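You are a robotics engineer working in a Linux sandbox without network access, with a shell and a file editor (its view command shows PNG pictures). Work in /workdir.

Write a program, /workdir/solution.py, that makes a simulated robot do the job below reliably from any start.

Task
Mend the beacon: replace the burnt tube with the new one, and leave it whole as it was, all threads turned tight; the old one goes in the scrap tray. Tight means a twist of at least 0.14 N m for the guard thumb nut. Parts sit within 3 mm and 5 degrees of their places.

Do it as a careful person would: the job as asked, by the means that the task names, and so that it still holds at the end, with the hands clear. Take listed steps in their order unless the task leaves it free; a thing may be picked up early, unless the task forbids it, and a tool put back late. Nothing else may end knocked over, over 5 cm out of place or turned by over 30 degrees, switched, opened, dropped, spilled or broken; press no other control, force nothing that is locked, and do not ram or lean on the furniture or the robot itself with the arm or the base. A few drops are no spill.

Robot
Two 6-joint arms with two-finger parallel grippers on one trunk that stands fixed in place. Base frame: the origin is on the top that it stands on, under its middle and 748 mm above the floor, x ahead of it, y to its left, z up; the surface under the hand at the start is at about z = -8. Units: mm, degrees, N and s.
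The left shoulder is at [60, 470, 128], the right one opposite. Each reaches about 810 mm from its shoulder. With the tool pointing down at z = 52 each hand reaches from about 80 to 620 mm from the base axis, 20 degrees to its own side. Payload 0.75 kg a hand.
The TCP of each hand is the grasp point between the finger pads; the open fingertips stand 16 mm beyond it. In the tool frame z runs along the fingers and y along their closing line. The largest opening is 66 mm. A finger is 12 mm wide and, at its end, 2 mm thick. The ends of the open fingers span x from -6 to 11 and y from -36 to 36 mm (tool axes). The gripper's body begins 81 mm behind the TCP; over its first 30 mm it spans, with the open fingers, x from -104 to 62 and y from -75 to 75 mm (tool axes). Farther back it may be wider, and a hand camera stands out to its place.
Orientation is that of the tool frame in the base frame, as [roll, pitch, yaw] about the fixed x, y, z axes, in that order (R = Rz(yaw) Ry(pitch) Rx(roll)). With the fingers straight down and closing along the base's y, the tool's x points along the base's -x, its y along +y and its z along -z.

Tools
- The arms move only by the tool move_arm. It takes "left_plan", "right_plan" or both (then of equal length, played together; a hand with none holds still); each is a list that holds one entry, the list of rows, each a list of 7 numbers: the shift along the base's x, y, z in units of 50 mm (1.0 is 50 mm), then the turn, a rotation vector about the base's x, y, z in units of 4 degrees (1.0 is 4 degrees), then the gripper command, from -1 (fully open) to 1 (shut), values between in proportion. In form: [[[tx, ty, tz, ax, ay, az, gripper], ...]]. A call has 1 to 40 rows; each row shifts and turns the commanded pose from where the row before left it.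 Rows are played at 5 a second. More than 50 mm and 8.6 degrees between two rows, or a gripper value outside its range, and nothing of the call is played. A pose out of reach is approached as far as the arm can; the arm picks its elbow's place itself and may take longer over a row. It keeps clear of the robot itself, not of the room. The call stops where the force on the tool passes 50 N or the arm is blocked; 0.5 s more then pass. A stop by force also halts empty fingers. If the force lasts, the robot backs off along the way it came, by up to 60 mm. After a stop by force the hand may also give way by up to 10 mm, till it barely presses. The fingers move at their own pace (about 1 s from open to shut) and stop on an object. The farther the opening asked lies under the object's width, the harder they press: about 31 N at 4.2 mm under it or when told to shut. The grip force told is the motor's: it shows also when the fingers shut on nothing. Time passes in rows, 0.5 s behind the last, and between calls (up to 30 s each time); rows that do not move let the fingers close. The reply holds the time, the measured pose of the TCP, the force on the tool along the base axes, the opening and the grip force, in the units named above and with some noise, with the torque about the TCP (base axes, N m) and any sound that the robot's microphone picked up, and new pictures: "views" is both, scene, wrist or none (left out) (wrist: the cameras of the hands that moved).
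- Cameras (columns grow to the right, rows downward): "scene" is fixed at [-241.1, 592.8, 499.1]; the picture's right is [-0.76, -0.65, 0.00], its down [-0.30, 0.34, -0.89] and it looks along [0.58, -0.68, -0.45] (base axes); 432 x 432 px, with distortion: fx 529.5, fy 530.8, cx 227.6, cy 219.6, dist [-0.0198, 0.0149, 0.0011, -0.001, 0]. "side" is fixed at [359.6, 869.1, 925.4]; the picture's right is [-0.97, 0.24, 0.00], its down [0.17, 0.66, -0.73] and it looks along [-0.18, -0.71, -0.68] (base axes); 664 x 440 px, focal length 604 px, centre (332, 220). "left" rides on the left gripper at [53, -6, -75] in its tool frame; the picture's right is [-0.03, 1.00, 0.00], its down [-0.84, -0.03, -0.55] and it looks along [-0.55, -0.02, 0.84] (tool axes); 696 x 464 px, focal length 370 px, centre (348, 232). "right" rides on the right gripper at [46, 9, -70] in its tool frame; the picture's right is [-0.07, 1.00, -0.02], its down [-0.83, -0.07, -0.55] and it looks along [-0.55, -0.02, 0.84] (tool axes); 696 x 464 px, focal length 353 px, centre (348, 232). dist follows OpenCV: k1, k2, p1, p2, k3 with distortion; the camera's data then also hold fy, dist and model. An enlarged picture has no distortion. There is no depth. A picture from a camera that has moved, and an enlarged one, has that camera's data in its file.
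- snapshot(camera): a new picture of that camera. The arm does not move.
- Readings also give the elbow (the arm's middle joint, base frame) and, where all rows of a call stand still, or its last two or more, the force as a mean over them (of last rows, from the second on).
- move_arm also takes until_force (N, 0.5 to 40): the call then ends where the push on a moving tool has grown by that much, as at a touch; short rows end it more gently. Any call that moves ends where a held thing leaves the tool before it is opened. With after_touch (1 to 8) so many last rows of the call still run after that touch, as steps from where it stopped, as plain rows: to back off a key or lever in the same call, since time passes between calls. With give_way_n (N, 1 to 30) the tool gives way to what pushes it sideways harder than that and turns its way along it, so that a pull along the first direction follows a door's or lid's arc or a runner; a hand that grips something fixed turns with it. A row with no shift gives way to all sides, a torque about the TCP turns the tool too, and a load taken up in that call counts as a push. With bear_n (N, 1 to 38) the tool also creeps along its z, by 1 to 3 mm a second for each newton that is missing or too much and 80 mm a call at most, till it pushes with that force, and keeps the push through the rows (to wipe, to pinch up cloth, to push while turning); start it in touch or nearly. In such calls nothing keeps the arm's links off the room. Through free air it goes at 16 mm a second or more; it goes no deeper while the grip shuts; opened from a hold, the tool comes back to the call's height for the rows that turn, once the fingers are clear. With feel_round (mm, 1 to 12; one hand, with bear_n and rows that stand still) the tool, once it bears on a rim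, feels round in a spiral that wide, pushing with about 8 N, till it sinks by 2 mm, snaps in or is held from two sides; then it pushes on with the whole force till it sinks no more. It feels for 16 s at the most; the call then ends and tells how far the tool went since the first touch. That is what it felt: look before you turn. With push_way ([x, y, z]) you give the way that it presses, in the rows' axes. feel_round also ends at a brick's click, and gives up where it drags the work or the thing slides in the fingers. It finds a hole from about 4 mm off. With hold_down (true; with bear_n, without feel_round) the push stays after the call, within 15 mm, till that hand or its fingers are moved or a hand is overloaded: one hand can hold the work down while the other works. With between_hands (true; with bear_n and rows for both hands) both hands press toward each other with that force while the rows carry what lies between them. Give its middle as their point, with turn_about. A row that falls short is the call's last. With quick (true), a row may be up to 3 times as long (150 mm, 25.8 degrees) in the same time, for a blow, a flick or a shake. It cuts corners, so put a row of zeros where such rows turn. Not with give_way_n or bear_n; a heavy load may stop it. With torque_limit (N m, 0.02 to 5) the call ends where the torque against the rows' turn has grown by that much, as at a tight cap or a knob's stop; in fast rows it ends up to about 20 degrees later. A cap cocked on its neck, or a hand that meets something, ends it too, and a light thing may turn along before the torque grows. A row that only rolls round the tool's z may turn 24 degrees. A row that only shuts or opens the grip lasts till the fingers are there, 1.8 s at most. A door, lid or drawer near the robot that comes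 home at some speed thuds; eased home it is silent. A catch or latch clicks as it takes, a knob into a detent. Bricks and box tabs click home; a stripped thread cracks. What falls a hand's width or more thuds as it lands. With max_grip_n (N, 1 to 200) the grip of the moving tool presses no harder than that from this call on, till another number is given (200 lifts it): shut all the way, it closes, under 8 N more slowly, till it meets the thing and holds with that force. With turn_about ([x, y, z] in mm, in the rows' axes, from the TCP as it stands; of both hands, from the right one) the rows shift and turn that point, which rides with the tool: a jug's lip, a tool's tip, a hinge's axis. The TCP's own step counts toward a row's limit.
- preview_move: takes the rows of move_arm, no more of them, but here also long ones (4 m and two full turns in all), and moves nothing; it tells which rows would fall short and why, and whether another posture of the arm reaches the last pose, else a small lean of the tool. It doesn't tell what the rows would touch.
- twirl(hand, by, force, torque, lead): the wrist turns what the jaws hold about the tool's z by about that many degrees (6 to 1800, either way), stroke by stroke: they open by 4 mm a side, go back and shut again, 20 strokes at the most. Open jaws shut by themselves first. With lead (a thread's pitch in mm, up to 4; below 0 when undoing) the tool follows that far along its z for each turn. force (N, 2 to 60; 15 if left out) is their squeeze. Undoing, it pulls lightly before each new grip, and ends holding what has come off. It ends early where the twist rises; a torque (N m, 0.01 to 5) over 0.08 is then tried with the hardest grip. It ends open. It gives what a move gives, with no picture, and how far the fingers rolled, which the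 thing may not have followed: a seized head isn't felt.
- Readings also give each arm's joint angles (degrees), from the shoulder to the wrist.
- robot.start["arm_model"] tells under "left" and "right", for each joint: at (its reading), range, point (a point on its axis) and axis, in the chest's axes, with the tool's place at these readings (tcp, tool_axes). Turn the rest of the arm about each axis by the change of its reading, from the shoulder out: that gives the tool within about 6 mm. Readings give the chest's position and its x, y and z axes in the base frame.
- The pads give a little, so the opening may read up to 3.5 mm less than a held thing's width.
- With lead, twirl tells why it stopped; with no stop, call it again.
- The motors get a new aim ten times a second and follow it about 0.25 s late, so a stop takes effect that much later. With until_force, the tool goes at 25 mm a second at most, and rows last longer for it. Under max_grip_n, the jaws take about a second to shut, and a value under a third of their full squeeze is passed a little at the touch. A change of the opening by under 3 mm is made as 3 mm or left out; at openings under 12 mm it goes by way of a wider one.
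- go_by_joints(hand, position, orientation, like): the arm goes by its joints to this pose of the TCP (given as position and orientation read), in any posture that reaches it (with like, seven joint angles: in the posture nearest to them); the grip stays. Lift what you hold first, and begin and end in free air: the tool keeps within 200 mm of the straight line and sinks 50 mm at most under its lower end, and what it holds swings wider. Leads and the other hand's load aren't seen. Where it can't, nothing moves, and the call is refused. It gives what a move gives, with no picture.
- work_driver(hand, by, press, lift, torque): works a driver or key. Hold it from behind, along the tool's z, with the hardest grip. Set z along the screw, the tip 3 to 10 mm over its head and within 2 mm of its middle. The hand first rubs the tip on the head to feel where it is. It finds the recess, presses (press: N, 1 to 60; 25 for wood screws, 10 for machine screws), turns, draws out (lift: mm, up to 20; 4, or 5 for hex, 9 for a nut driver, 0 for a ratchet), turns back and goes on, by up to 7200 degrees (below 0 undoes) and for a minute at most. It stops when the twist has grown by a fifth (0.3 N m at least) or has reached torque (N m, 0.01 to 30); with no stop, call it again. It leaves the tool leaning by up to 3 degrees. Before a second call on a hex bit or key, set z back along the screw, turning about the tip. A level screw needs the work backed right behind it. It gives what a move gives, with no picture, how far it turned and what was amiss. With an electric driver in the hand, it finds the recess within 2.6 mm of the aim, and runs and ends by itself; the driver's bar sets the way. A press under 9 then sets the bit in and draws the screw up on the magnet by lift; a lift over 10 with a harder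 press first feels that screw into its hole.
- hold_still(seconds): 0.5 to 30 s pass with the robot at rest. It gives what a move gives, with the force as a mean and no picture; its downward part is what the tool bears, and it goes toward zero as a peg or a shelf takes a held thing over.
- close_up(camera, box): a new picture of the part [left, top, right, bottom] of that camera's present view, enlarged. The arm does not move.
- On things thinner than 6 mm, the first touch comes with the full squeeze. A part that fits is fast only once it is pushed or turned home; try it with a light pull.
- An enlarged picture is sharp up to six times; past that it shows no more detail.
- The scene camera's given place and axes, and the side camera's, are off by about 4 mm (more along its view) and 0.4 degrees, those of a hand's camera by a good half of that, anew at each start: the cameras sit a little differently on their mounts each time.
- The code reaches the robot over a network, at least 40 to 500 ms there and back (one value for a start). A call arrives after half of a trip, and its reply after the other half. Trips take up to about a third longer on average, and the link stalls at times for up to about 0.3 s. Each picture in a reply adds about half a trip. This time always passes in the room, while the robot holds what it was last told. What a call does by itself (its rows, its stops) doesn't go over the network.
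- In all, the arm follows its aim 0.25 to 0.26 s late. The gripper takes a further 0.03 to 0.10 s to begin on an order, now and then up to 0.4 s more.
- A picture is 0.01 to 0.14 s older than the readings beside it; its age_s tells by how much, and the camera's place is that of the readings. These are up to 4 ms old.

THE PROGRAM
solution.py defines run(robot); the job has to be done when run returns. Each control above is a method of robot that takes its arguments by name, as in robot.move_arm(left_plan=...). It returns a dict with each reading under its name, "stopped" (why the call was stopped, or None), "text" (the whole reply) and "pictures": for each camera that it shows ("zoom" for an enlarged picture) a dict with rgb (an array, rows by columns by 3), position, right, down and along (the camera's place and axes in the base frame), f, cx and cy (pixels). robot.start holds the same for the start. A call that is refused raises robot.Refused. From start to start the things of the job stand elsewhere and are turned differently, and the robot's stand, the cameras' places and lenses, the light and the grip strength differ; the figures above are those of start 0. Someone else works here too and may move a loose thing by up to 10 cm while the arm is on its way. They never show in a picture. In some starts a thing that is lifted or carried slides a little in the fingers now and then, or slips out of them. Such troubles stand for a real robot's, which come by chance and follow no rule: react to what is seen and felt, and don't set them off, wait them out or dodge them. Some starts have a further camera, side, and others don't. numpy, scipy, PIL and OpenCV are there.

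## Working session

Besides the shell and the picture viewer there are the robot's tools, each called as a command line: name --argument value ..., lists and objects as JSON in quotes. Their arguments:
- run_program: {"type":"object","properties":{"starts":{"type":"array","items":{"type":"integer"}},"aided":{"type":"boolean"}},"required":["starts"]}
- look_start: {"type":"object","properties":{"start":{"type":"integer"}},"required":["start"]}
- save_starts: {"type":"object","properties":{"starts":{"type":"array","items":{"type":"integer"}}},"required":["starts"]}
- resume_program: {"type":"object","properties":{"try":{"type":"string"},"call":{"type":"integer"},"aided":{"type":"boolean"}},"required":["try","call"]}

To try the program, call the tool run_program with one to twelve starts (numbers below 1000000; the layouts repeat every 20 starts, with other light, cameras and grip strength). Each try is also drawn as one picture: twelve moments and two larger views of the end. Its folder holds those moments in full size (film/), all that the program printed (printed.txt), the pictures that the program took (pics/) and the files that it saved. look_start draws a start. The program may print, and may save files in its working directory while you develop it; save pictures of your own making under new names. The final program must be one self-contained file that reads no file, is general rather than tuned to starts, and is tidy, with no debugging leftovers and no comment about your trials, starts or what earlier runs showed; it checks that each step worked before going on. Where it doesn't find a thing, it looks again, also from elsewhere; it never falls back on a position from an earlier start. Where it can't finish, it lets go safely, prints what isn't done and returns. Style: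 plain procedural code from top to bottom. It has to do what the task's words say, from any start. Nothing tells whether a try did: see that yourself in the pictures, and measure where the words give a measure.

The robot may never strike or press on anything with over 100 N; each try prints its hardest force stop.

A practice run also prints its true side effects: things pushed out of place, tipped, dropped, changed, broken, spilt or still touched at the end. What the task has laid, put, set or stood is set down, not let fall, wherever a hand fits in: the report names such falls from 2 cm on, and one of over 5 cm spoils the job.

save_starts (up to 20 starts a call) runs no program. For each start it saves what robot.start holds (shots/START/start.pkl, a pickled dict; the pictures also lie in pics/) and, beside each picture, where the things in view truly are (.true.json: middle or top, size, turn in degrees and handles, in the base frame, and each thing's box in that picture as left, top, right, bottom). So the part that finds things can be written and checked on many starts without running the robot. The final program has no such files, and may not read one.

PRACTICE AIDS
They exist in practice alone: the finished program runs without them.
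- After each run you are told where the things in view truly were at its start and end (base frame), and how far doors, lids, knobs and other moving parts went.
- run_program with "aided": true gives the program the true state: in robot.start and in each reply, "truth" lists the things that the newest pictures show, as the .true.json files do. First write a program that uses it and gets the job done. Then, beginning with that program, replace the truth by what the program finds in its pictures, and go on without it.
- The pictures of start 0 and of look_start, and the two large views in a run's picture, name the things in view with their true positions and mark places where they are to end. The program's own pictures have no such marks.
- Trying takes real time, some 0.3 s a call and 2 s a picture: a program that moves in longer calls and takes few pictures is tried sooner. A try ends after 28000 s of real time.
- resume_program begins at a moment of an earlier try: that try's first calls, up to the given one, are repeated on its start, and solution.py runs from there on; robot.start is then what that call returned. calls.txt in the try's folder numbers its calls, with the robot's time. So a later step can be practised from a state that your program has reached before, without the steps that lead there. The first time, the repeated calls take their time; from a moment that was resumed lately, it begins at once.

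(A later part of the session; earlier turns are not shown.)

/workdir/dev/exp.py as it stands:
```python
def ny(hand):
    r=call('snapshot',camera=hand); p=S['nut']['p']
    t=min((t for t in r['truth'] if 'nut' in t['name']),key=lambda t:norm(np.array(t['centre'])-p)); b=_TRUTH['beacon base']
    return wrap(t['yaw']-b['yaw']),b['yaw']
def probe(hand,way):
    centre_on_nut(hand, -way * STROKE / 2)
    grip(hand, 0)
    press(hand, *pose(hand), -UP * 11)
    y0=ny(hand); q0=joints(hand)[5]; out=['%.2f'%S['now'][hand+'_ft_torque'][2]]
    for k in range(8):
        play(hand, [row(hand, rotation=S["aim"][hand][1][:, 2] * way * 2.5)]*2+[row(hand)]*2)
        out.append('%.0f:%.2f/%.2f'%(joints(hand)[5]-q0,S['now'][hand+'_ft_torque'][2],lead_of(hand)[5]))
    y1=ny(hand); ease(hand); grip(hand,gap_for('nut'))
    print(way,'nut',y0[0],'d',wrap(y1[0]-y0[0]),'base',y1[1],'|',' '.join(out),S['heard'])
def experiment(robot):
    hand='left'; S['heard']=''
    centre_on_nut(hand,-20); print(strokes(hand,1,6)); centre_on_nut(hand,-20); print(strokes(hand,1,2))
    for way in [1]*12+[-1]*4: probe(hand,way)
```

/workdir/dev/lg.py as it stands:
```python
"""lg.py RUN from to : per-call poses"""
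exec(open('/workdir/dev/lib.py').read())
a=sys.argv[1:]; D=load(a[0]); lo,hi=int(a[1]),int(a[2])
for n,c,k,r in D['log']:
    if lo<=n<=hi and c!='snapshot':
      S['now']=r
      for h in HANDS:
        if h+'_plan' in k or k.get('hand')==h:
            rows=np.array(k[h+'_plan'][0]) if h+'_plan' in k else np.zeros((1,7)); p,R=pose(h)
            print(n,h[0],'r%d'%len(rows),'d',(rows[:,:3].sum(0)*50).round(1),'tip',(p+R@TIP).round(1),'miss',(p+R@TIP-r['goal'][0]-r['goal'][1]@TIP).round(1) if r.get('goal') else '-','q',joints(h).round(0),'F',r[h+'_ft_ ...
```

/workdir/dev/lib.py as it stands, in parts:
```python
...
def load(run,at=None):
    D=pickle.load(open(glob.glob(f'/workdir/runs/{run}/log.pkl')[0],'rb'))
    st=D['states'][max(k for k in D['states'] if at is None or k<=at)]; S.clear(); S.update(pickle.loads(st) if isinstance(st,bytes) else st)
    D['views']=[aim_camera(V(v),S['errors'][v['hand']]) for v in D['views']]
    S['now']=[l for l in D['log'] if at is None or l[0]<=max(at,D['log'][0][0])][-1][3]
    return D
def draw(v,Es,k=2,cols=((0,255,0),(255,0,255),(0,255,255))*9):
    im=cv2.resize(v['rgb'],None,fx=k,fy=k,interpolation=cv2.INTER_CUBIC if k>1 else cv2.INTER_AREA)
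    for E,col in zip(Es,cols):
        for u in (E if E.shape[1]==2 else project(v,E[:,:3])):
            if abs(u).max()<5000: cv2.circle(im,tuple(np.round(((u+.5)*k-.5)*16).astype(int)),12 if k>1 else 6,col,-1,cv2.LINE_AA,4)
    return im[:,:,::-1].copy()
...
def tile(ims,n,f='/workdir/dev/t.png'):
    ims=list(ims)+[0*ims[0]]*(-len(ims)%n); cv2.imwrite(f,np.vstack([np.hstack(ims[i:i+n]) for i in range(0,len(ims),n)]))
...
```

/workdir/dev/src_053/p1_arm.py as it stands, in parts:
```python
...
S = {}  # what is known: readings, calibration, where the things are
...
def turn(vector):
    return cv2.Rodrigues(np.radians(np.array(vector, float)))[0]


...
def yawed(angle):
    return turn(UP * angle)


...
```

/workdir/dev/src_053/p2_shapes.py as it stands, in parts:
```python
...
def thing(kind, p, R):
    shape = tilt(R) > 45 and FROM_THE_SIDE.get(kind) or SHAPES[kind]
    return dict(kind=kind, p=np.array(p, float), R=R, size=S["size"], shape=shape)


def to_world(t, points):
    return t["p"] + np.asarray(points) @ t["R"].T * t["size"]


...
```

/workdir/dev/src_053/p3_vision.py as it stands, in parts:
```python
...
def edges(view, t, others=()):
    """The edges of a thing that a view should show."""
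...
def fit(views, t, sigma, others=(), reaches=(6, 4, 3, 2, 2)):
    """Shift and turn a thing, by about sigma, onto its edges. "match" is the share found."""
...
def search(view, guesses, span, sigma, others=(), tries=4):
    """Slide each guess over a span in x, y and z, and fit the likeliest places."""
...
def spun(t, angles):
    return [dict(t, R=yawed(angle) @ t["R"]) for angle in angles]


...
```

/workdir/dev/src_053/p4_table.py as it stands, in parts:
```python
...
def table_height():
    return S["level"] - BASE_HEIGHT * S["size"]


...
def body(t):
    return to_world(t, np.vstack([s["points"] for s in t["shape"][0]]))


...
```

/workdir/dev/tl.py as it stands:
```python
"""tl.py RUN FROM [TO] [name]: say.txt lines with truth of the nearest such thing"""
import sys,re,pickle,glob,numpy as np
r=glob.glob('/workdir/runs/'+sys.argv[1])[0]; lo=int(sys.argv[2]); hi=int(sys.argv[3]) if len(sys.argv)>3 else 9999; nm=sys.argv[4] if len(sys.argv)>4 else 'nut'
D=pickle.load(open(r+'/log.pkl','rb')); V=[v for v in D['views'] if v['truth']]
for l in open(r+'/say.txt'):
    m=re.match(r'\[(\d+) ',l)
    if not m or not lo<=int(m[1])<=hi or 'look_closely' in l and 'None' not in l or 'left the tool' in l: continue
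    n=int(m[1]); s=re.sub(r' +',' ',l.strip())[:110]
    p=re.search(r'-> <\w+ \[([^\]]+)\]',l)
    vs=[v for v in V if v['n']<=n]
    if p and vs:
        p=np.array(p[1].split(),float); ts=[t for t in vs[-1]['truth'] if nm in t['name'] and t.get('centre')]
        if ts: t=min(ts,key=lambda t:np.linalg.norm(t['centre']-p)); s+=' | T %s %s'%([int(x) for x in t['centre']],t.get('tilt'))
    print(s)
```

```bash
cd /workdir && sed -n 345,416p src/p5_parts.py && cat dev/drop2.py && cat dev/build.py && cat dev/wrap.py
```

```text
        table, light = bare_table(view), view["image"].mean(-1)
        white = plain(view) & (light > 0.9 * (light * table).sum() / (table.sum() + 1))
        for blob in blobs(ndimage.binary_opening(white, iterations=2), 60):
            place = at_height(view, blob.mean(0), table_height() + 18)
            pixel = norm(place - view["C"]) / view["f"]
            alone = table_round(view, place, 45)
            if len(blob) * pixel ** 2 < 3500 and alone > 0.45 and pixel < 2:
                t = search_rests(view, "tube", place, 20)[0]
                found.append(dict(t, merit=t["match"] * shown(view, t) * alone ** 0.5))
    return max(found, default=None,
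               key=lambda t: sum(u["merit"] ** 4 for u in found if norm(u["p"] - t["p"]) < 20) + t["merit"])


def sight_tray(views, near=None):
    """The rectangle that covers the most red and the least bare table; "match" tells how well."""
    red, clear = np.zeros((2,) + GRID.shape[:2], np.float32)
    for view in views:
        pixels = project(view, GRID + UP * (table_height() + 22))
        red += in_view(view, pixels) * sample(redness(view), pixels)
        clear += in_view(view, pixels) * sample(bare_table(view), pixels)
    evidence = (red - clear) / np.maximum(red + clear, 1)
    allowed = GRID[..., 0] > 0 if near is None else norm(GRID - near) < 200
    offsets, trays = GRID[:41, :41] - GRID[20, 20], []
    for yaw in range(0, 180, 10):
        inside = np.float32((abs(offsets @ yawed(yaw)) <= [72, 56, 1]).all(-1))
        score = allowed * cv2.filter2D(evidence, -1, cv2.blur(inside, (3, 3)), borderType=cv2.BORDER_CONSTANT)
        place = GRID.reshape(-1, 3)[score.argmax()] + UP * table_height()
        trays.append(dict(thing("tray", place, yawed(yaw)), size=1, match=score.max() / inside.sum()))
    return best_match(trays)


def see(view, t):
    """The thing as the view shows it near its last place, or None."""
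    others = [u for u in S["things"].values() if norm(u["p"] - t["p"]) > 40]
    turns = (0, -15, 15) if sigma_for(t)[5] else (0,)
    seen = search(view, spun(t, turns), [15, 15, 0], sigma_for(t), others)
    return seen if seen["match"] > LEAST_MATCH[t["kind"]] and shown(view, seen, others) > 0.3 else None


def scour(view, name, radius):
    """The sightings of a loose part within a radius of its last place."""
    t, found = S["things"][name], []
    others = [u for key, u in S["things"].items() if key not in (name, "tray")]
    heights = height_map(but=[name, "tray"])
    to_open_table = distance_from(heights == 0)
    steps = 60 * np.arange(-round(radius / 60), round(radius / 60) + 1)
    middle = np.r_[(0.3 * t["p"] + 0.7 * body(t).mean(0))[:2], table_height()]
    for place in middle + box(steps, steps, (0,)):
        near = norm(place - middle) < radius + 30 and norm(place - view["C"]) < 520
        corners = project(view, place + hoop(25, 0, count=4))
        if not (near and to_open_table[tuple(cells(place))] < 55 and in_view(view, corners).any()):
            continue
        on_base = (abs(to_local(S["base"], place)[:2]) < [110, 80]).all()
        fits = [(u, over) for over in (0, BASE_HEIGHT)[:1 + on_base]
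                for u in search_rests(view, t["kind"], place, 32, over)]
        for u, over in fits:
            foot = np.r_[body(u).mean(0)[:2], table_height()]
            if over:
                free = abs(heights[tuple(cells(foot))] - over) < 4
            else:
                free = (to_open_table[tuple(cells(body(u)).T)].mean() < 8
                        and table_round(view, foot, norm((body(u) - foot)[:, :2]).max() + 15) > 0.3)
            if free and u["match"] > LEAST_MATCH[t["kind"]] and shown(view, u, others) > 0.5 and merit(view, u) > 0.36:
                found.append(dict(u, merit=merit(view, u) * (0.9 if over else 1)))
    return found


def look_closely(hand, name):
    """A loose part as it is seen from near by, or None. Unless it plainly stands, several views have to agree."""
    t, views, hints = S["things"][name], [], []
    for outlook in outlooks(hand, body(t).mean(0), {"guard": 250, "nut": 170}.get(t["kind"], 200))[:3]:
        travel(hand, *outlook)

_play1=play; _begin1=begin_hold; _plan={}
def begin_hold(hand,name,t,hand_pose=None):
    _begin1(hand,name,t,hand_pose); rg=np.random.RandomState(int(S['now']['t']*1000)%2**31)
    _plan[hand]=[rg.uniform(15,330) if rg.rand()<(0.06 if 'nut' in name else 0.22) else 1e9]
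def play(hand,rows,**o):
    if hand in S['held'] and not o:
        run=np.cumsum(50*norm(np.array(rows)[:,:3]))
        if run[-1]>_plan[hand][0] and run[-1]>25:
            i=int(np.searchsorted(run,_plan[hand][0])); _plan[hand][0]=1e9; name=S['held'][hand]['name']
            _play1(hand,rows[:i+1]); t=carried(hand)
            say('DROP',name,t['p'],to_local(S['base'],t['p'])); print('DROP',name,end='; ')
            call('move_arm',**{hand+'_plan':[[row(hand,width=min(66,opening(hand)+12))]*4+[row(hand)]*7]}); watch_hold(hand)
            return _play1(hand,rows[i+1:])
        _plan[hand][0]-=run[-1]
    return _play1(hand,rows,**o)
"""build.py [final] | [exp.py] [TRY:CALL[:STATECALL] ...]  (several resume states: the nearest to robot.start is used)"""
import sys,glob,pickle,base64,zlib
a=sys.argv[1:]
src=''.join(open(f).read() for f in sorted(glob.glob('/workdir/src/p*.py')))
if a[:1]!=['final']:
    exp=open(a.pop(0)).read() if a and a[0].endswith('.py') else ''
    sts=[]
    for x in a:
        r,*n=x.split(':'); D=pickle.load(open(f'/workdir/runs/{r}/log.pkl','rb')); st=D['states'][int(n[-1])]
        now=[l for l in D['log'] if l[0]<=int(n[0])][-1][3]
        sts.append((int(n[0]),[now['t'],*now['left_position'],*now['right_position']],pickle.loads(st) if isinstance(st,bytes) else st))
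    st=base64.b64encode(zlib.compress(pickle.dumps(sts))).decode() if sts else ''
    src+=f'\nRESUME_AT=0\nRESUME_STATE="{st}"\nTRACE={open("/workdir/dev/trace.txt").read()!r}\n'+exp+open('/workdir/dev/wrap.py').read()
open('/workdir/solution.py','w').write(src.rstrip()+'\n'); compile(src,'solution.py','exec'); print(len(src.split('\n')),'lines')

# ======== development wrapper (not part of the final program)
import pickle as _pk, copy as _cp, traceback as _tb, time as _tm
np.set_printoptions(precision=2, suppress=True, linewidth=200)
_LOG=[]; _VIEWS=[]; _FITS=[]; _STATES={}; _N=[RESUME_AT]; _TRUTH={}
_call0,_look0,_fit0,_search0=call,look,fit,search
def _small(S): return {k:v for k,v in S.items() if k not in('robot','now','views','finger views')}
def _snap(x): return {k:_snap(v) for k,v in x.items()} if isinstance(x,dict) else x
_T0=_tm.time()
def call(control,**k):
    if _tm.time()-_T0>5000 or S["now"]["t"]>4800: raise KeyError('dev time cap')
    _STATES.setdefault(_N[0],_snap(_small(S)))
    r=_call0(control,**k); _N[0]+=1
    _LOG.append((_N[0],control,k,{a:b for a,b in S['now'].items() if a not in('pictures','arm_model')}))
    if r.get('heard') or r['stopped']: say('  !',r.get('heard',''),(r['stopped'] or '')[:70],[S['now'][h+'_ft_torque'][2] for h in HANDS])
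    for t in r.get('truth',[]): _TRUTH[t['name']]=t
    _LOG[-1][3]['lead']=_cp.deepcopy(S.get('play')); _LOG[-1][3]['goal']=_GOAL.pop() if _GOAL else None
    return r
_GOAL=[]; _move0=move
def move(hand,p,R,step=30):
    _GOAL[:]=[(np.array(p,float),R)]; return _move0(hand,p,R,step)
def look(hand):
    v=_look0(hand); v['id']=len(_VIEWS); v['n']=_N[0]
    _VIEWS.append({**{k:x for k,x in v.items() if k not in('image','hues')},'png':cv2.imencode('.png',S['now']['pictures'][hand]['rgb'])[1],'width':opening(hand),'truth':S['now'].get('truth')})
    return v
_depth=[0]
def _note(views,t,others):
    if not _depth[0]:
        who=[f.name for f in _tb.extract_stack()[:-2]][-3:]
        for v in views: _FITS.append(dict(view=v.get('id'),n=v.get('n'),kind=t.get('kind'),p=t['p'],R=t['R'],size=t['size'],match=t['match'],who=who,C=v['C'],VR=v['R'],px=project(v,edges(v,t,[*others,v['fingers']])[:,:3]).astype(np.float32)))
def fit(views,t,sigma,others=(),*a,**k):
    r=_fit0(views,t,sigma,others,*a,**k)
    if a: return r
    pass; _note(views,r,others); return r
def search(view,g,span,sigma,others=(),tries=4):
    _depth[0]+=1
    try: r=_search0(view,g,span,sigma,others,tries)
    finally: _depth[0]-=1
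    _note([view],r,others); return r
_OUT=open('say.txt','w')
def say(*a): print('[%d %.0fs]'%(_N[0],S['now']['t']),*a,file=_OUT,flush=True)
def show(h,tag=''):
    r=S['now']; say(tag,pose(h)[0],'F',r[h+'_ft_force'],r[h+'_ft_torque'],'w',r[h+'_width'],r[h+'_grasp_force'],r['stopped'] or '')
def tr(*names):
    r=call('snapshot',camera='scene')
    for t in r.get('truth',[]):
        if not names or any(n in t['name'] for n in names): print('      T',t['name'],t.get('centre'),t['yaw'],t.get('tilt'),t.get('foot_top_z'))
def szoom(p,half=40,cam='scene'):
    c=call('snapshot',camera=cam)['pictures'][cam]; d=np.array(p)-c['position']; u=np.array([d@c['right'],d@c['down']])/(d@c['along'])*c['f']+[c['cx'],c['cy']]
    call('close_up',camera=cam,box=[int(x) for x in(u[0]-half,u[1]-half,u[0]+half,u[1]+half)])
def mark(tag=''):
    _STATES[_N[0]]=_snap(_small(S)); say('MARK',tag)
def _brief(x):
    if isinstance(x,dict) and 'p' in x: return '<%s %s yaw %.1f tilt %.1f m %.2f>'%(x.get('kind'),x['p'].round(1),heading(x['R'][:,0]),tilt(x['R']),x.get('match',-1))
    if isinstance(x,dict): return '{..}'
    if isinstance(x,np.ndarray): return str(x.round(2)) if x.ndim==1 and x.size<16 else 'A'
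    if isinstance(x,(list,tuple)): return '('+' '.join(_brief(y) for y in x[:3])+')'
    if isinstance(x,float): return '%.2f'%x
    return str(x)
def _trace(name,marks):
    f=globals()[name]
    def g(*a,**k):
        if marks: mark(name+_brief(a))
        r=f(*a,**k); say(' '*2+name+_brief(a),'->',_brief(r)); return r
    globals()[name]=g
for _n in TRACE.split():
    if _n.strip('*') in globals(): _trace(_n.strip('*'),_n.endswith('*'))
_run0=globals().get('run')
def run(robot):
    t0=_tm.time()
    try:
        if RESUME_STATE:
            import base64,zlib
            r0=robot.start; _N[0],_,st=min(_pk.loads(zlib.decompress(base64.b64decode(RESUME_STATE))),key=lambda s:norm(np.array(s[1])-[r0['t'],*r0['left_position'],*r0['right_position']]))
            S.update(st); S.setdefault('failed',[]); S['robot']=robot; S['now']=robot.start; S['things']['base']=S['base']
        (globals().get('experiment') or _run0)(robot)
    except Exception as e: say(_tb.format_exc()); print(repr(e)[:200],[f.name for f in _tb.extract_tb(e.__traceback__)][-3:])
    mark('end'); say('real',_tm.time()-t0,'cpu',_tm.process_time())
    _pk.dump(dict(log=_LOG,views=_VIEWS,fits=_FITS,states=_STATES),open('log.pkl','wb'))
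```

```bash
cd /workdir && for s in 133 142; do echo == $s; tail -25 runs/054_start$s/say.txt | cut -c1-170; done; cat dev/lib.py dev/ov.py dev/zo.py
```

```text
== 133
[147 236s]   wrench(left -1) -> 0.30
[193 355s]   !  stopped in row 9 (left hand): the held thing left the tool; the comman [-0.03, 0.0]
[217 412s]   spin(left -1) -> 6.42
[226 424s]   !  stopped in row 9 (left hand): the torque grew by the amount asked; the [0.09, -0.02]
[240 436s]   lift_nut(left first nut) -> True
[240 436s]   turn_off(left first nut <nut [167.9   7.3  38. ] yaw -129.5 tilt 0.2 m 0.89>) -> True
[255 450s]   take_off(left first nut 60) -> None
[255 450s]   choose_stance(-60) -> left
[255 450s] MARK take_off(left second nut -60)
[259 458s]   sight_on_beacon(left nut -60) -> <nut [242.6  99.5  37.6] yaw -131.2 tilt 0.1 m 0.86>
[275 477s]   wrench(left -1) -> 0.14
[312 569s]   !  stopped in row 3 (left hand): the held thing left the tool; the comman [-0.12, -0.03]
[342 640s]   spin(left -1) -> 6.48
[362 662s]   lift_nut(left second nut) -> True
[362 662s]   turn_off(left second nut <nut [242.6  99.5  37.6] yaw -131.2 tilt 0.1 m 0.86>) -> True
[377 676s]   take_off(left second nut -60) -> None
[377 676s] MARK take_off(left guard)
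[382 683s]   sight_on_beacon(left guard 0) -> <guard [203.   55.8  35.4] yaw -130.4 tilt 0.4 m 0.69>
[395 695s] DROP guard [217.61 113.94 116.57] [-53.4  -26.52  85.9 ]
[398 701s] MARK stand_up(left guard)
[401 704s]   look_closely(left guard) -> None
[436 832s]   look_closely(left guard) -> None
[438 835s]   look_closely(left guard) -> None
[439 838s] MARK end
[439 838s] real 1583.734343290329 cpu 425.947365929
== 142
[279 478s]   !  stopped in row 3 (left hand): the held thing left the tool; the comman [-0.07, 0.03]
[303 545s]   !  stopped in row 21 (left hand): the held thing left the tool; the comma [-0.03, -0.02]
[320 574s]   spin(left -1) -> 3.83
[342 598s]   lift_nut(left second nut) -> True
[342 598s]   turn_off(left second nut <nut [152.5 254.1  36.5] yaw -92.0 tilt 0.3 m 0.93>) -> True
[358 614s]   take_off(left second nut -60) -> None
[358 614s] MARK take_off(left guard)
[363 622s]   sight_on_beacon(left guard 0) -> <guard [148.8 198.3  34.1] yaw -89.3 tilt 0.1 m 0.80>
[377 635s] DROP guard [123.66 204.99 112.02] [ -7.34 -25.99  86.26]
[383 644s]   sight_on_beacon(left guard 0) -> None
[383 644s] MARK stand_up(left guard)
[386 648s]   look_closely(left guard) -> None
[394 680s]   look_closely(left guard) -> <guard [ 54.3 228.9  44. ] yaw -71.0 tilt 113.1 m 0.87>
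[394 680s]   find(left guard) -> <guard [ 54.3 228.9  44. ] yaw -71.0 tilt 113.1 m 0.87>
[408 697s]   pick_up(guard (left right)) -> None
[415 710s]   look_closely(left guard) -> None
[419 731s]   look_closely(left guard) -> None
[421 733s]   look_closely(left guard) -> None
[458 844s]   look_closely(left guard) -> None
[460 848s]   look_closely(left guard) -> None
[462 851s]   look_closely(left guard) -> None
[464 854s]   look_closely(left guard) -> None
[470 865s]   look_closely(left guard) -> None
[471 871s] MARK end
[471 871s] real 1587.252385854721 cpu 395.991277882
import glob,pickle,sys,time,json
exec(''.join(open(f).read() for f in sorted(glob.glob('/workdir/src/p*.py'))))
np.set_printoptions(precision=2,suppress=True,linewidth=200)
class V(dict):
    def __missing__(s,k):
        if k=='rgb': return cv2.imdecode(s['png'],1)
        if k=='image': s[k]=cv2.GaussianBlur(s['rgb'].astype(np.float32),(0,0),.8); return s[k]
        raise KeyError(k)
def load(run,at=None):
    D=pickle.load(open(glob.glob(f'/workdir/runs/{run}/log.pkl')[0],'rb'))
    st=D['states'][max(k for k in D['states'] if at is None or k<=at)]; S.clear(); S.update(pickle.loads(st) if isinstance(st,bytes) else st)
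    D['views']=[aim_camera(V(v),S['errors'][v['hand']]) for v in D['views']]
    S['now']=[l for l in D['log'] if at is None or l[0]<=max(at,D['log'][0][0])][-1][3]
    return D
def draw(v,Es,k=2,cols=((0,255,0),(255,0,255),(0,255,255))*9):
    im=cv2.resize(v['rgb'],None,fx=k,fy=k,interpolation=cv2.INTER_CUBIC if k>1 else cv2.INTER_AREA)
    for E,col in zip(Es,cols):
        for u in (E if E.shape[1]==2 else project(v,E[:,:3])):
            if abs(u).max()<5000: cv2.circle(im,tuple(np.round(((u+.5)*k-.5)*16).astype(int)),12 if k>1 else 6,col,-1,cv2.LINE_AA,4)
    return im[:,:,::-1].copy()
def label(im,s): cv2.putText(im,s,(3,14),0,.45,(0,0,0),3); cv2.putText(im,s,(3,14),0,.45,(0,255,255),1); return im
def tile(ims,n,f='/workdir/dev/t.png'):
    ims=list(ims)+[0*ims[0]]*(-len(ims)%n); cv2.imwrite(f,np.vstack([np.hstack(ims[i:i+n]) for i in range(0,len(ims),n)]))
def plot(series,size=(300,300),title=''):
    im=np.full((size[1],size[0],3),255,np.uint8); A=np.vstack([s for s in series if len(s)]); lo,hi=A.min(0),A.max(0); hi=hi+1e-6
    f=lambda p:np.c_[10+(p[:,0]-lo[0])/(hi[0]-lo[0])*(size[0]-20),size[1]-10-(p[:,1]-lo[1])/(hi[1]-lo[1])*(size[1]-40)].astype(np.int32)
    z=f(np.zeros((1,2)))[0]; cv2.line(im,(int(z[0]),0),(int(z[0]),size[1]),(200,200,200)); cv2.line(im,(0,int(z[1])),(size[0],int(z[1])),(200,200,200))
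    rg=np.random.RandomState(1)
    for s in series:
        c=tuple(int(x) for x in rg.randint(0,200,3))
        if len(s):
            cv2.polylines(im,[f(s)],False,c,1,cv2.LINE_AA)
            for p in f(s): cv2.circle(im,tuple(int(x) for x in p),2,c,-1)
    cv2.putText(im,title+' x %.1f..%.1f y %.1f..%.1f'%(lo[0],hi[0],lo[1],hi[1]),(3,14),0,.4,(0,0,0)); return im
"""ov.py RUN [from to] [filter]  : tile views with their fits -> dev/t.png (env K scale, N columns, CROP)"""
import os
exec(open('/workdir/dev/lib.py').read())
a=sys.argv[1:]
D=load(a[0]+'*' if len(a[0])<4 else a[0])
lo,hi=(int(a[1]),int(a[2])) if len(a)>2 else (0,10**6)
flt=a[3] if len(a)>3 else ''
K=float(os.environ.get('K',.7)); ims=[]
for v in D['views']:
    if not lo<=v['n']<=hi: continue
    fs=[f for f in D['fits'] if f['view']==v['id']]
    if flt and not any(flt in ' '.join(f['who']) for f in fs): continue
    im=draw(v,[] if os.environ.get('RAW') else [f['px'] for f in fs[-3:]],K)
    if os.environ.get('CROP'):
        c=[int(float(x)*K) for x in os.environ['CROP'].split(',')]; im=im[c[1]:c[3],c[0]:c[2]].copy()
    ims.append(label(im,'%d %s '%(v['n'],v['hand'][0])+' '.join('%s:%.2f'%(f['kind'],f['match']) for f in fs[-3:])))
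ims=ims[::int(os.environ.get('STEP',1))]
print(len(ims)); tile(ims,min(len(ims),int(os.environ.get('N',3))))
"""zo.py RUN from to [kind] [half mm]: zoomed views round the best fit of a kind, with truth"""
import os
exec(open('/workdir/dev/lib.py').read())
a=sys.argv[1:]; D=load(a[0],int(a[2])); kind=a[3] if len(a)>3 else 'nut'; H=float(a[4]) if len(a)>4 else 30; ims=[]; W=int(os.environ.get('W',240))
for v in D['views']:
    if not int(a[1])<=v['n']<=int(a[2]): continue
    fs=[f for f in D['fits'] if f['view']==v['id'] and f['kind']==kind]
    if not fs: continue
    f=max(fs,key=lambda f:f['match']); cc=f['p']+f['R'][:,2]*H/4; u=project(v,cc); k=W/2/(H*v['f']/norm(cc-v['C']))
    M=np.array([[k,0,W/2-u[0]*k],[0,k,W/2-u[1]*k]])
    im=cv2.warpAffine(v['rgb'],M,(W,W),flags=cv2.INTER_CUBIC)[:,:,::-1].copy()
    for q in f['px'][::1 if not os.environ.get('RAW') else 9999]: cv2.circle(im,tuple(np.round(M@np.r_[q,1]).astype(int)),0,(0,255,0),-1)
    ts=[t for t in v['truth'] or [] if kind in t['name'] and t.get('centre')]; t=min(ts,key=lambda t:norm(t['centre']-cc),default={})
    ims.append(label(im,'%d m%.2f t%d T%s %s'%(v['n'],f['match'],tilt(f['R']),t.get('tilt'),f['who'][-1][:7])))
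ims=ims[::int(os.environ.get('STEP',1))]; tile(ims,min(len(ims),int(os.environ.get('N',5))))
```

```bash
cd /workdir && python dev/build.py && K=.5 N=4 python dev/ov.py 054_start133 398 440 && cp dev/t.png dev/a.png && K=.5 N=4 python dev/ov.py 054_start142 383 425 && cp dev/t.png dev/b.png; python dev/tl.py 054_start133 395 440 guard | tail -12 | cut -c1-200; python dev/tl.py 054_start142 377 440 guard | tail -22 | cut -c1-200
```

```text
2271 lines
18
14
[395 695s] DROP guard [217.61 113.94 116.57] [-53.4 -26.52 85.9 ]
[398 701s] MARK stand_up(left guard)
[401 704s] look_closely(left guard) -> None
[436 832s] look_closely(left guard) -> None
[438 835s] look_closely(left guard) -> None
[439 838s] MARK end
[439 838s] real 1583.734343290329 cpu 425.947365929
[377 635s] DROP guard [123.66 204.99 112.02] [ -7.34 -25.99 86.26]
[383 644s] sight_on_beacon(left guard 0) -> None
[383 644s] MARK stand_up(left guard)
[386 648s] look_closely(left guard) -> None
[394 680s] find(left guard) -> <guard [ 54.3 228.9 44. ] yaw -71.0 tilt 113.1 m 0.87> | T [18, 216, 28] 113
[408 697s] pick_up(guard (left right)) -> None
[415 710s] look_closely(left guard) -> None
[419 731s] look_closely(left guard) -> None
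[421 733s] look_closely(left guard) -> None
```

View /workdir/dev/a.png

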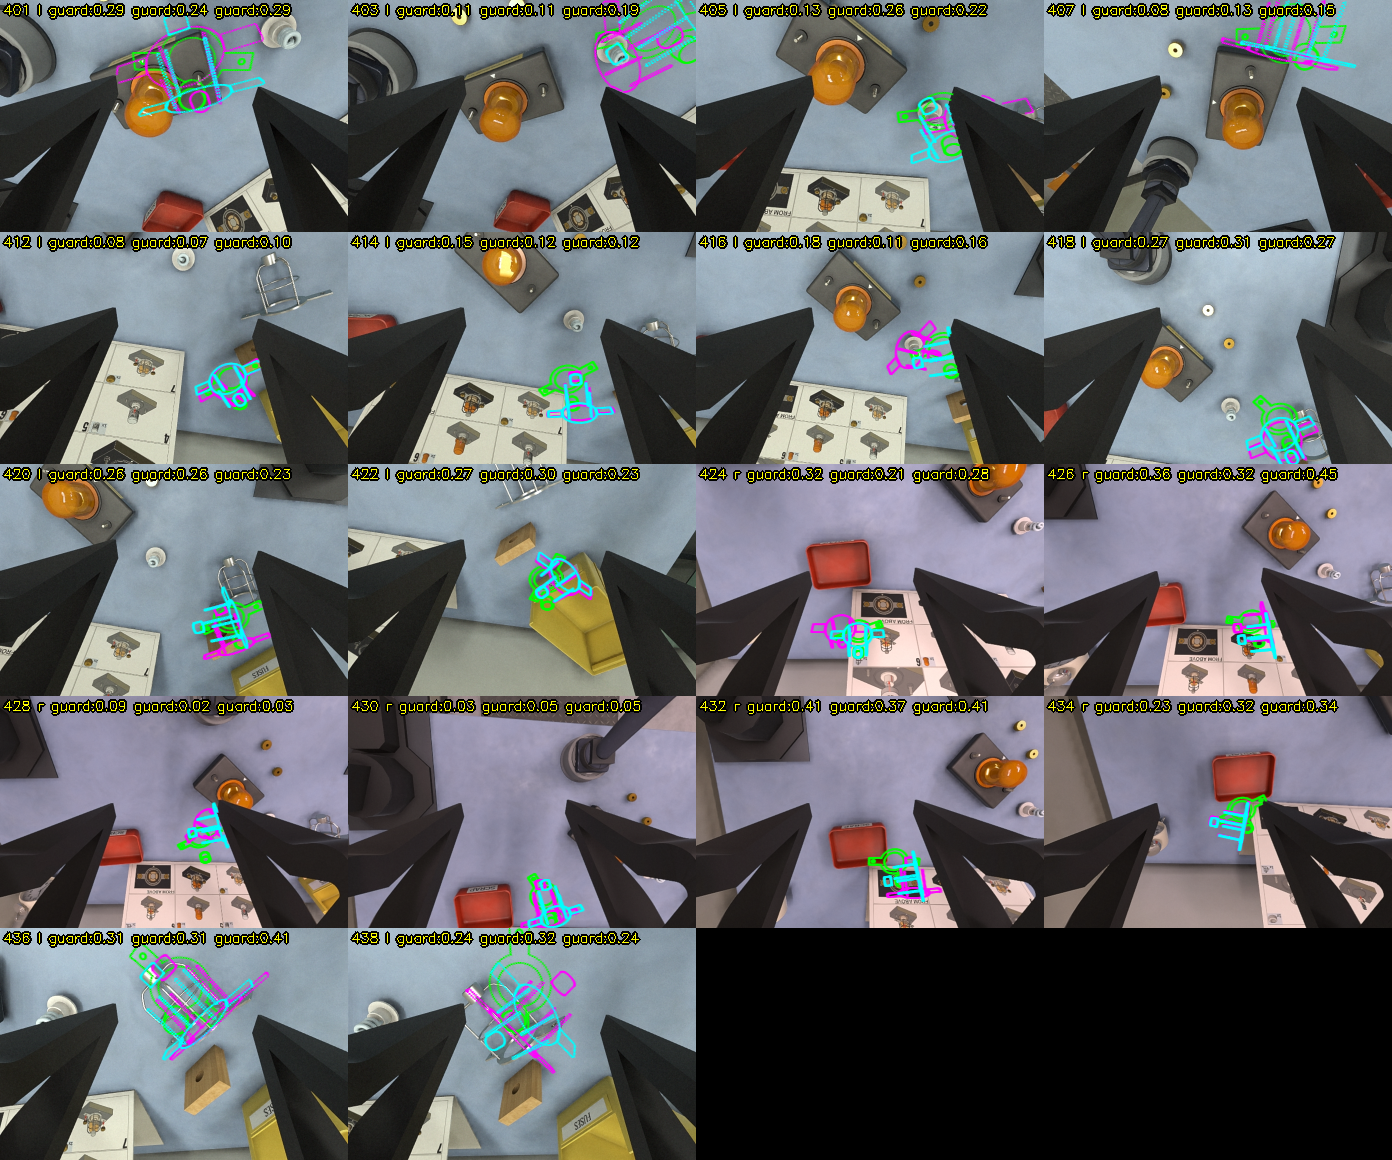

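View /workdir/dev/b.png

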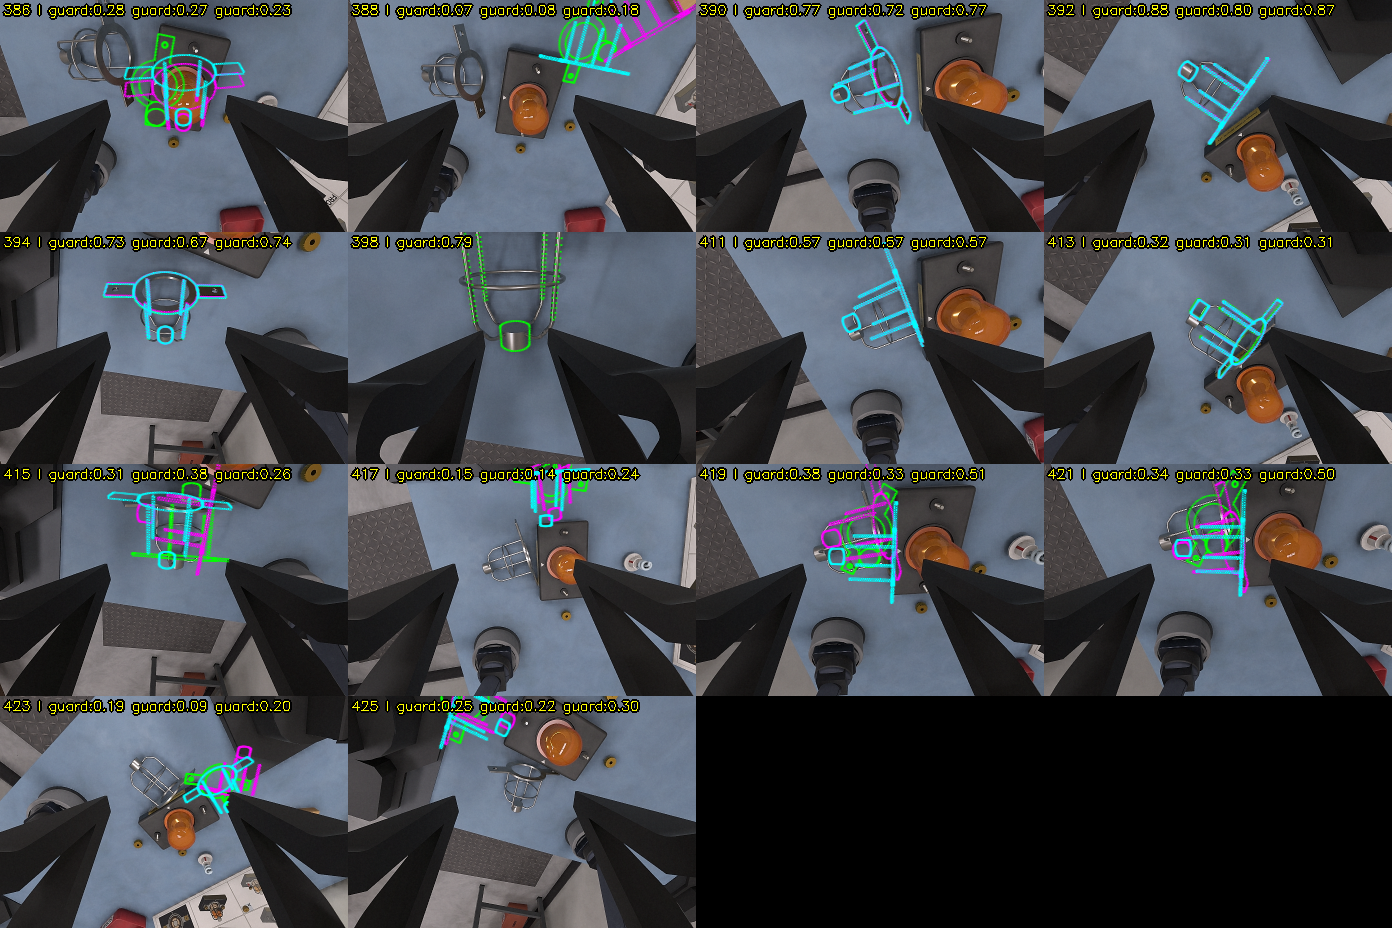

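```bash
cd /workdir && cat > dev/g1.py <<'E'
exec(open('/workdir/dev/lib.py').read())
ims=[]
for run,ns in (('054_start133',(436,438,412)),('054_start142',(411,413,415)),('054_start142',(390,392,394))):
    D=load(run,max(ns)); vs=[v for v in D['views'] if v['n'] in ns]
    T=[t for v in vs for t in v['truth'] or [] if t['name'].startswith('wire') or 'guard' in t['name'] and 'nut' not in t['name']][0]; print(T, table_height(), S['size'])
    best=None
    for roll in range(-40,41,10):
        for ang,h in ((112.7,49.4),(102,38.6),(107,45)):
            t=thing('guard',np.r_[T['centre'][:2],table_height()+h*S['size']],turn([ang,0,0])@yawed(roll))
            gs=[dict(u,p=u['p']-(body(u).mean(0)-u['p'])*[.7,.7,0]) for u in spun(t,range(0,360,10))]
            u=search(vs[0],gs,[30,30,0],[4,4,4,5,5,8],tries=6); u=fit(vs,u,[4,4,4,5,5,8],reaches=(10,6,4,3,2,2))
            if not best or u['match']>best['match']: best=u
    R=best['R']; print(run,best['match'],best['p'],(best['p'][2]-table_height())/S['size'],Rotation.from_matrix(R).as_euler('ZXZ',degrees=True))
    print([ (to_world(best,s['points'])[:,2].min()-table_height()).round(1) for s in best['shape'][0]])
    ims+=[draw(v,[edges(v,best)],.7) for v in vs]
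tile(ims,3)
E
python dev/g1.py; python dev/lg.py 054_start142 398 408 | cut -c1-220
```

```text
{'name': 'wire guard', 'centre': [318.0, 351.0, 30.0], 'size': [143.0, 77.0, 93.0], 'yaw': 121.0, 'tilt': 96, 'foot_top_z': [-35.0, 95.0]} -4.17984156438968 0.9990917240683701
054_start133 0.5708797412430985 [364.02 371.44  35.95] 40.16567935894093 [-60.72 100.03 -19.59]
[np.float64(13.1), np.float64(-6.5), np.float64(1.4), np.float64(6.1), np.float64(42.7), np.float64(13.8), np.float64(58.3), np.float64(-2.0), np.float64(42.5)]
{'name': 'wire guard', 'centre': [40.0, 206.0, 30.0], 'size': [137.0, 73.0, 89.0], 'yaw': -74.0, 'tilt': 96, 'foot_top_z': [-32.0, 92.0]} -2.4557198683170256 0.9528003396196644
054_start142 0.7608257792985105 [ 79.74 218.23  33.58] 37.824375550007574 [-74.85  95.63 -20.37]
[np.float64(16.7), np.float64(-3.7), np.float64(-1.1), np.float64(2.6), np.float64(39.2), np.float64(15.7), np.float64(58.4), np.float64(-0.1), np.float64(42.5)]
{'name': 'wire guard', 'centre': [18.0, 216.0, 28.0], 'size': [137.0, 73.0, 89.0], 'yaw': -72.0, 'tilt': 113, 'foot_top_z': [-23.0, 79.0]} -2.4557198683170256 0.9528003396196644
054_start142 0.7641754678085428 [ 54.24 228.89  44.11] 48.86873297930088 [-71.43 113.1   -0.28]
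[np.float64(2.4), np.float64(-10.3), np.float64(11.5), np.float64(36.0), np.float64(36.5), np.float64(1.4), np.float64(43.5), np.float64(1.2), np.float64(43.3)]
399 l r1 d [ -2.1   1.3 -12.2] tip [-15.6 205.9  40.1] miss [1.3 0.5 1.1] q [-119.   19.  109.   16.   70.   36.] F [0.4, -0.8, 1.9] T -0.11 w 36.0 0.1  
400 l r1 d [ -2.1   0.  -12. ] tip [-18.5 204.4  28.1] miss [-1.6 -1.   0. ] q [-119.   20.  109.   15.   67.   36.] F [-0.8, -0.6, 4.3] T -0.06 w 36.0 0.0  
401 l r1 d [  2.8   0.5 -12. ] tip [-16.7 206.7  15.9] miss [ 0.1  1.3 -0.2] q [-119.   22.  110.   16.   65.   35.] F [-0.4, 0.1, 3.0] T -0.04 w 36.0 0.1  
402 l r1 d [-0.8 -0.9 -5. ] tip [-15.8 205.3  11.4] miss [ 1.1 -0.1  0.5] q [-119.   23.  110.   16.   65.   35.] F [-0.6, -1.3, 2.2] T -0.03 w 36.0 0.0  
403 l r1 d [-1.2  0.4 -3.7] tip [-17.2 205.6   7.8] miss [-0.3  0.1  0.1] q [-119.   23.  111.   16.   64.   35.] F [-0.4, -1.8, 2.3] T -0.09 w 36.0 0.0  
404 l r2 d [0. 0. 0.] tip [-16.4 206.8   5.8] miss - q [-119.   23.  111.   16.   63.   35.] F [1.3, 0.4, 0.7] T 0.0 w 0.0 25.8  
405 l r1 d [-0.6 -2.4  1.9] tip [-16.4 206.5   5.6] miss - q [-119.   23.  111.   16.   63.   35.] F [-0.3, -0.4, 0.1] T -0.01 w 0.0 25.8  
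406 l r2 d [0. 0. 0.] tip [-17.  206.9   5.5] miss - q [-119.   23.  111.   16.   63.   35.] F [0.6, 1.2, -0.5] T 0.04 w 36.0 0.0  
407 l r3 d [-2.3 -3.2 15.8] tip [-16.9 206.   15.8] miss [ 0.1 -0.9 -1.7] q [-119.   22.  110.   16.   65.   35.] F [-0.4, 0.5, -3.4] T 0.06 w 36.0 0.0  
408 l r5 d [ 1.6  2.6 94.3] tip [-18.8 206.9 108.4] miss [-1.9 -0.  -0.5] q [-119.   12.  102.   14.   82.   40.] F [0.6, 0.8, -3.5] T 0.04 w 36.0 0.0  
```

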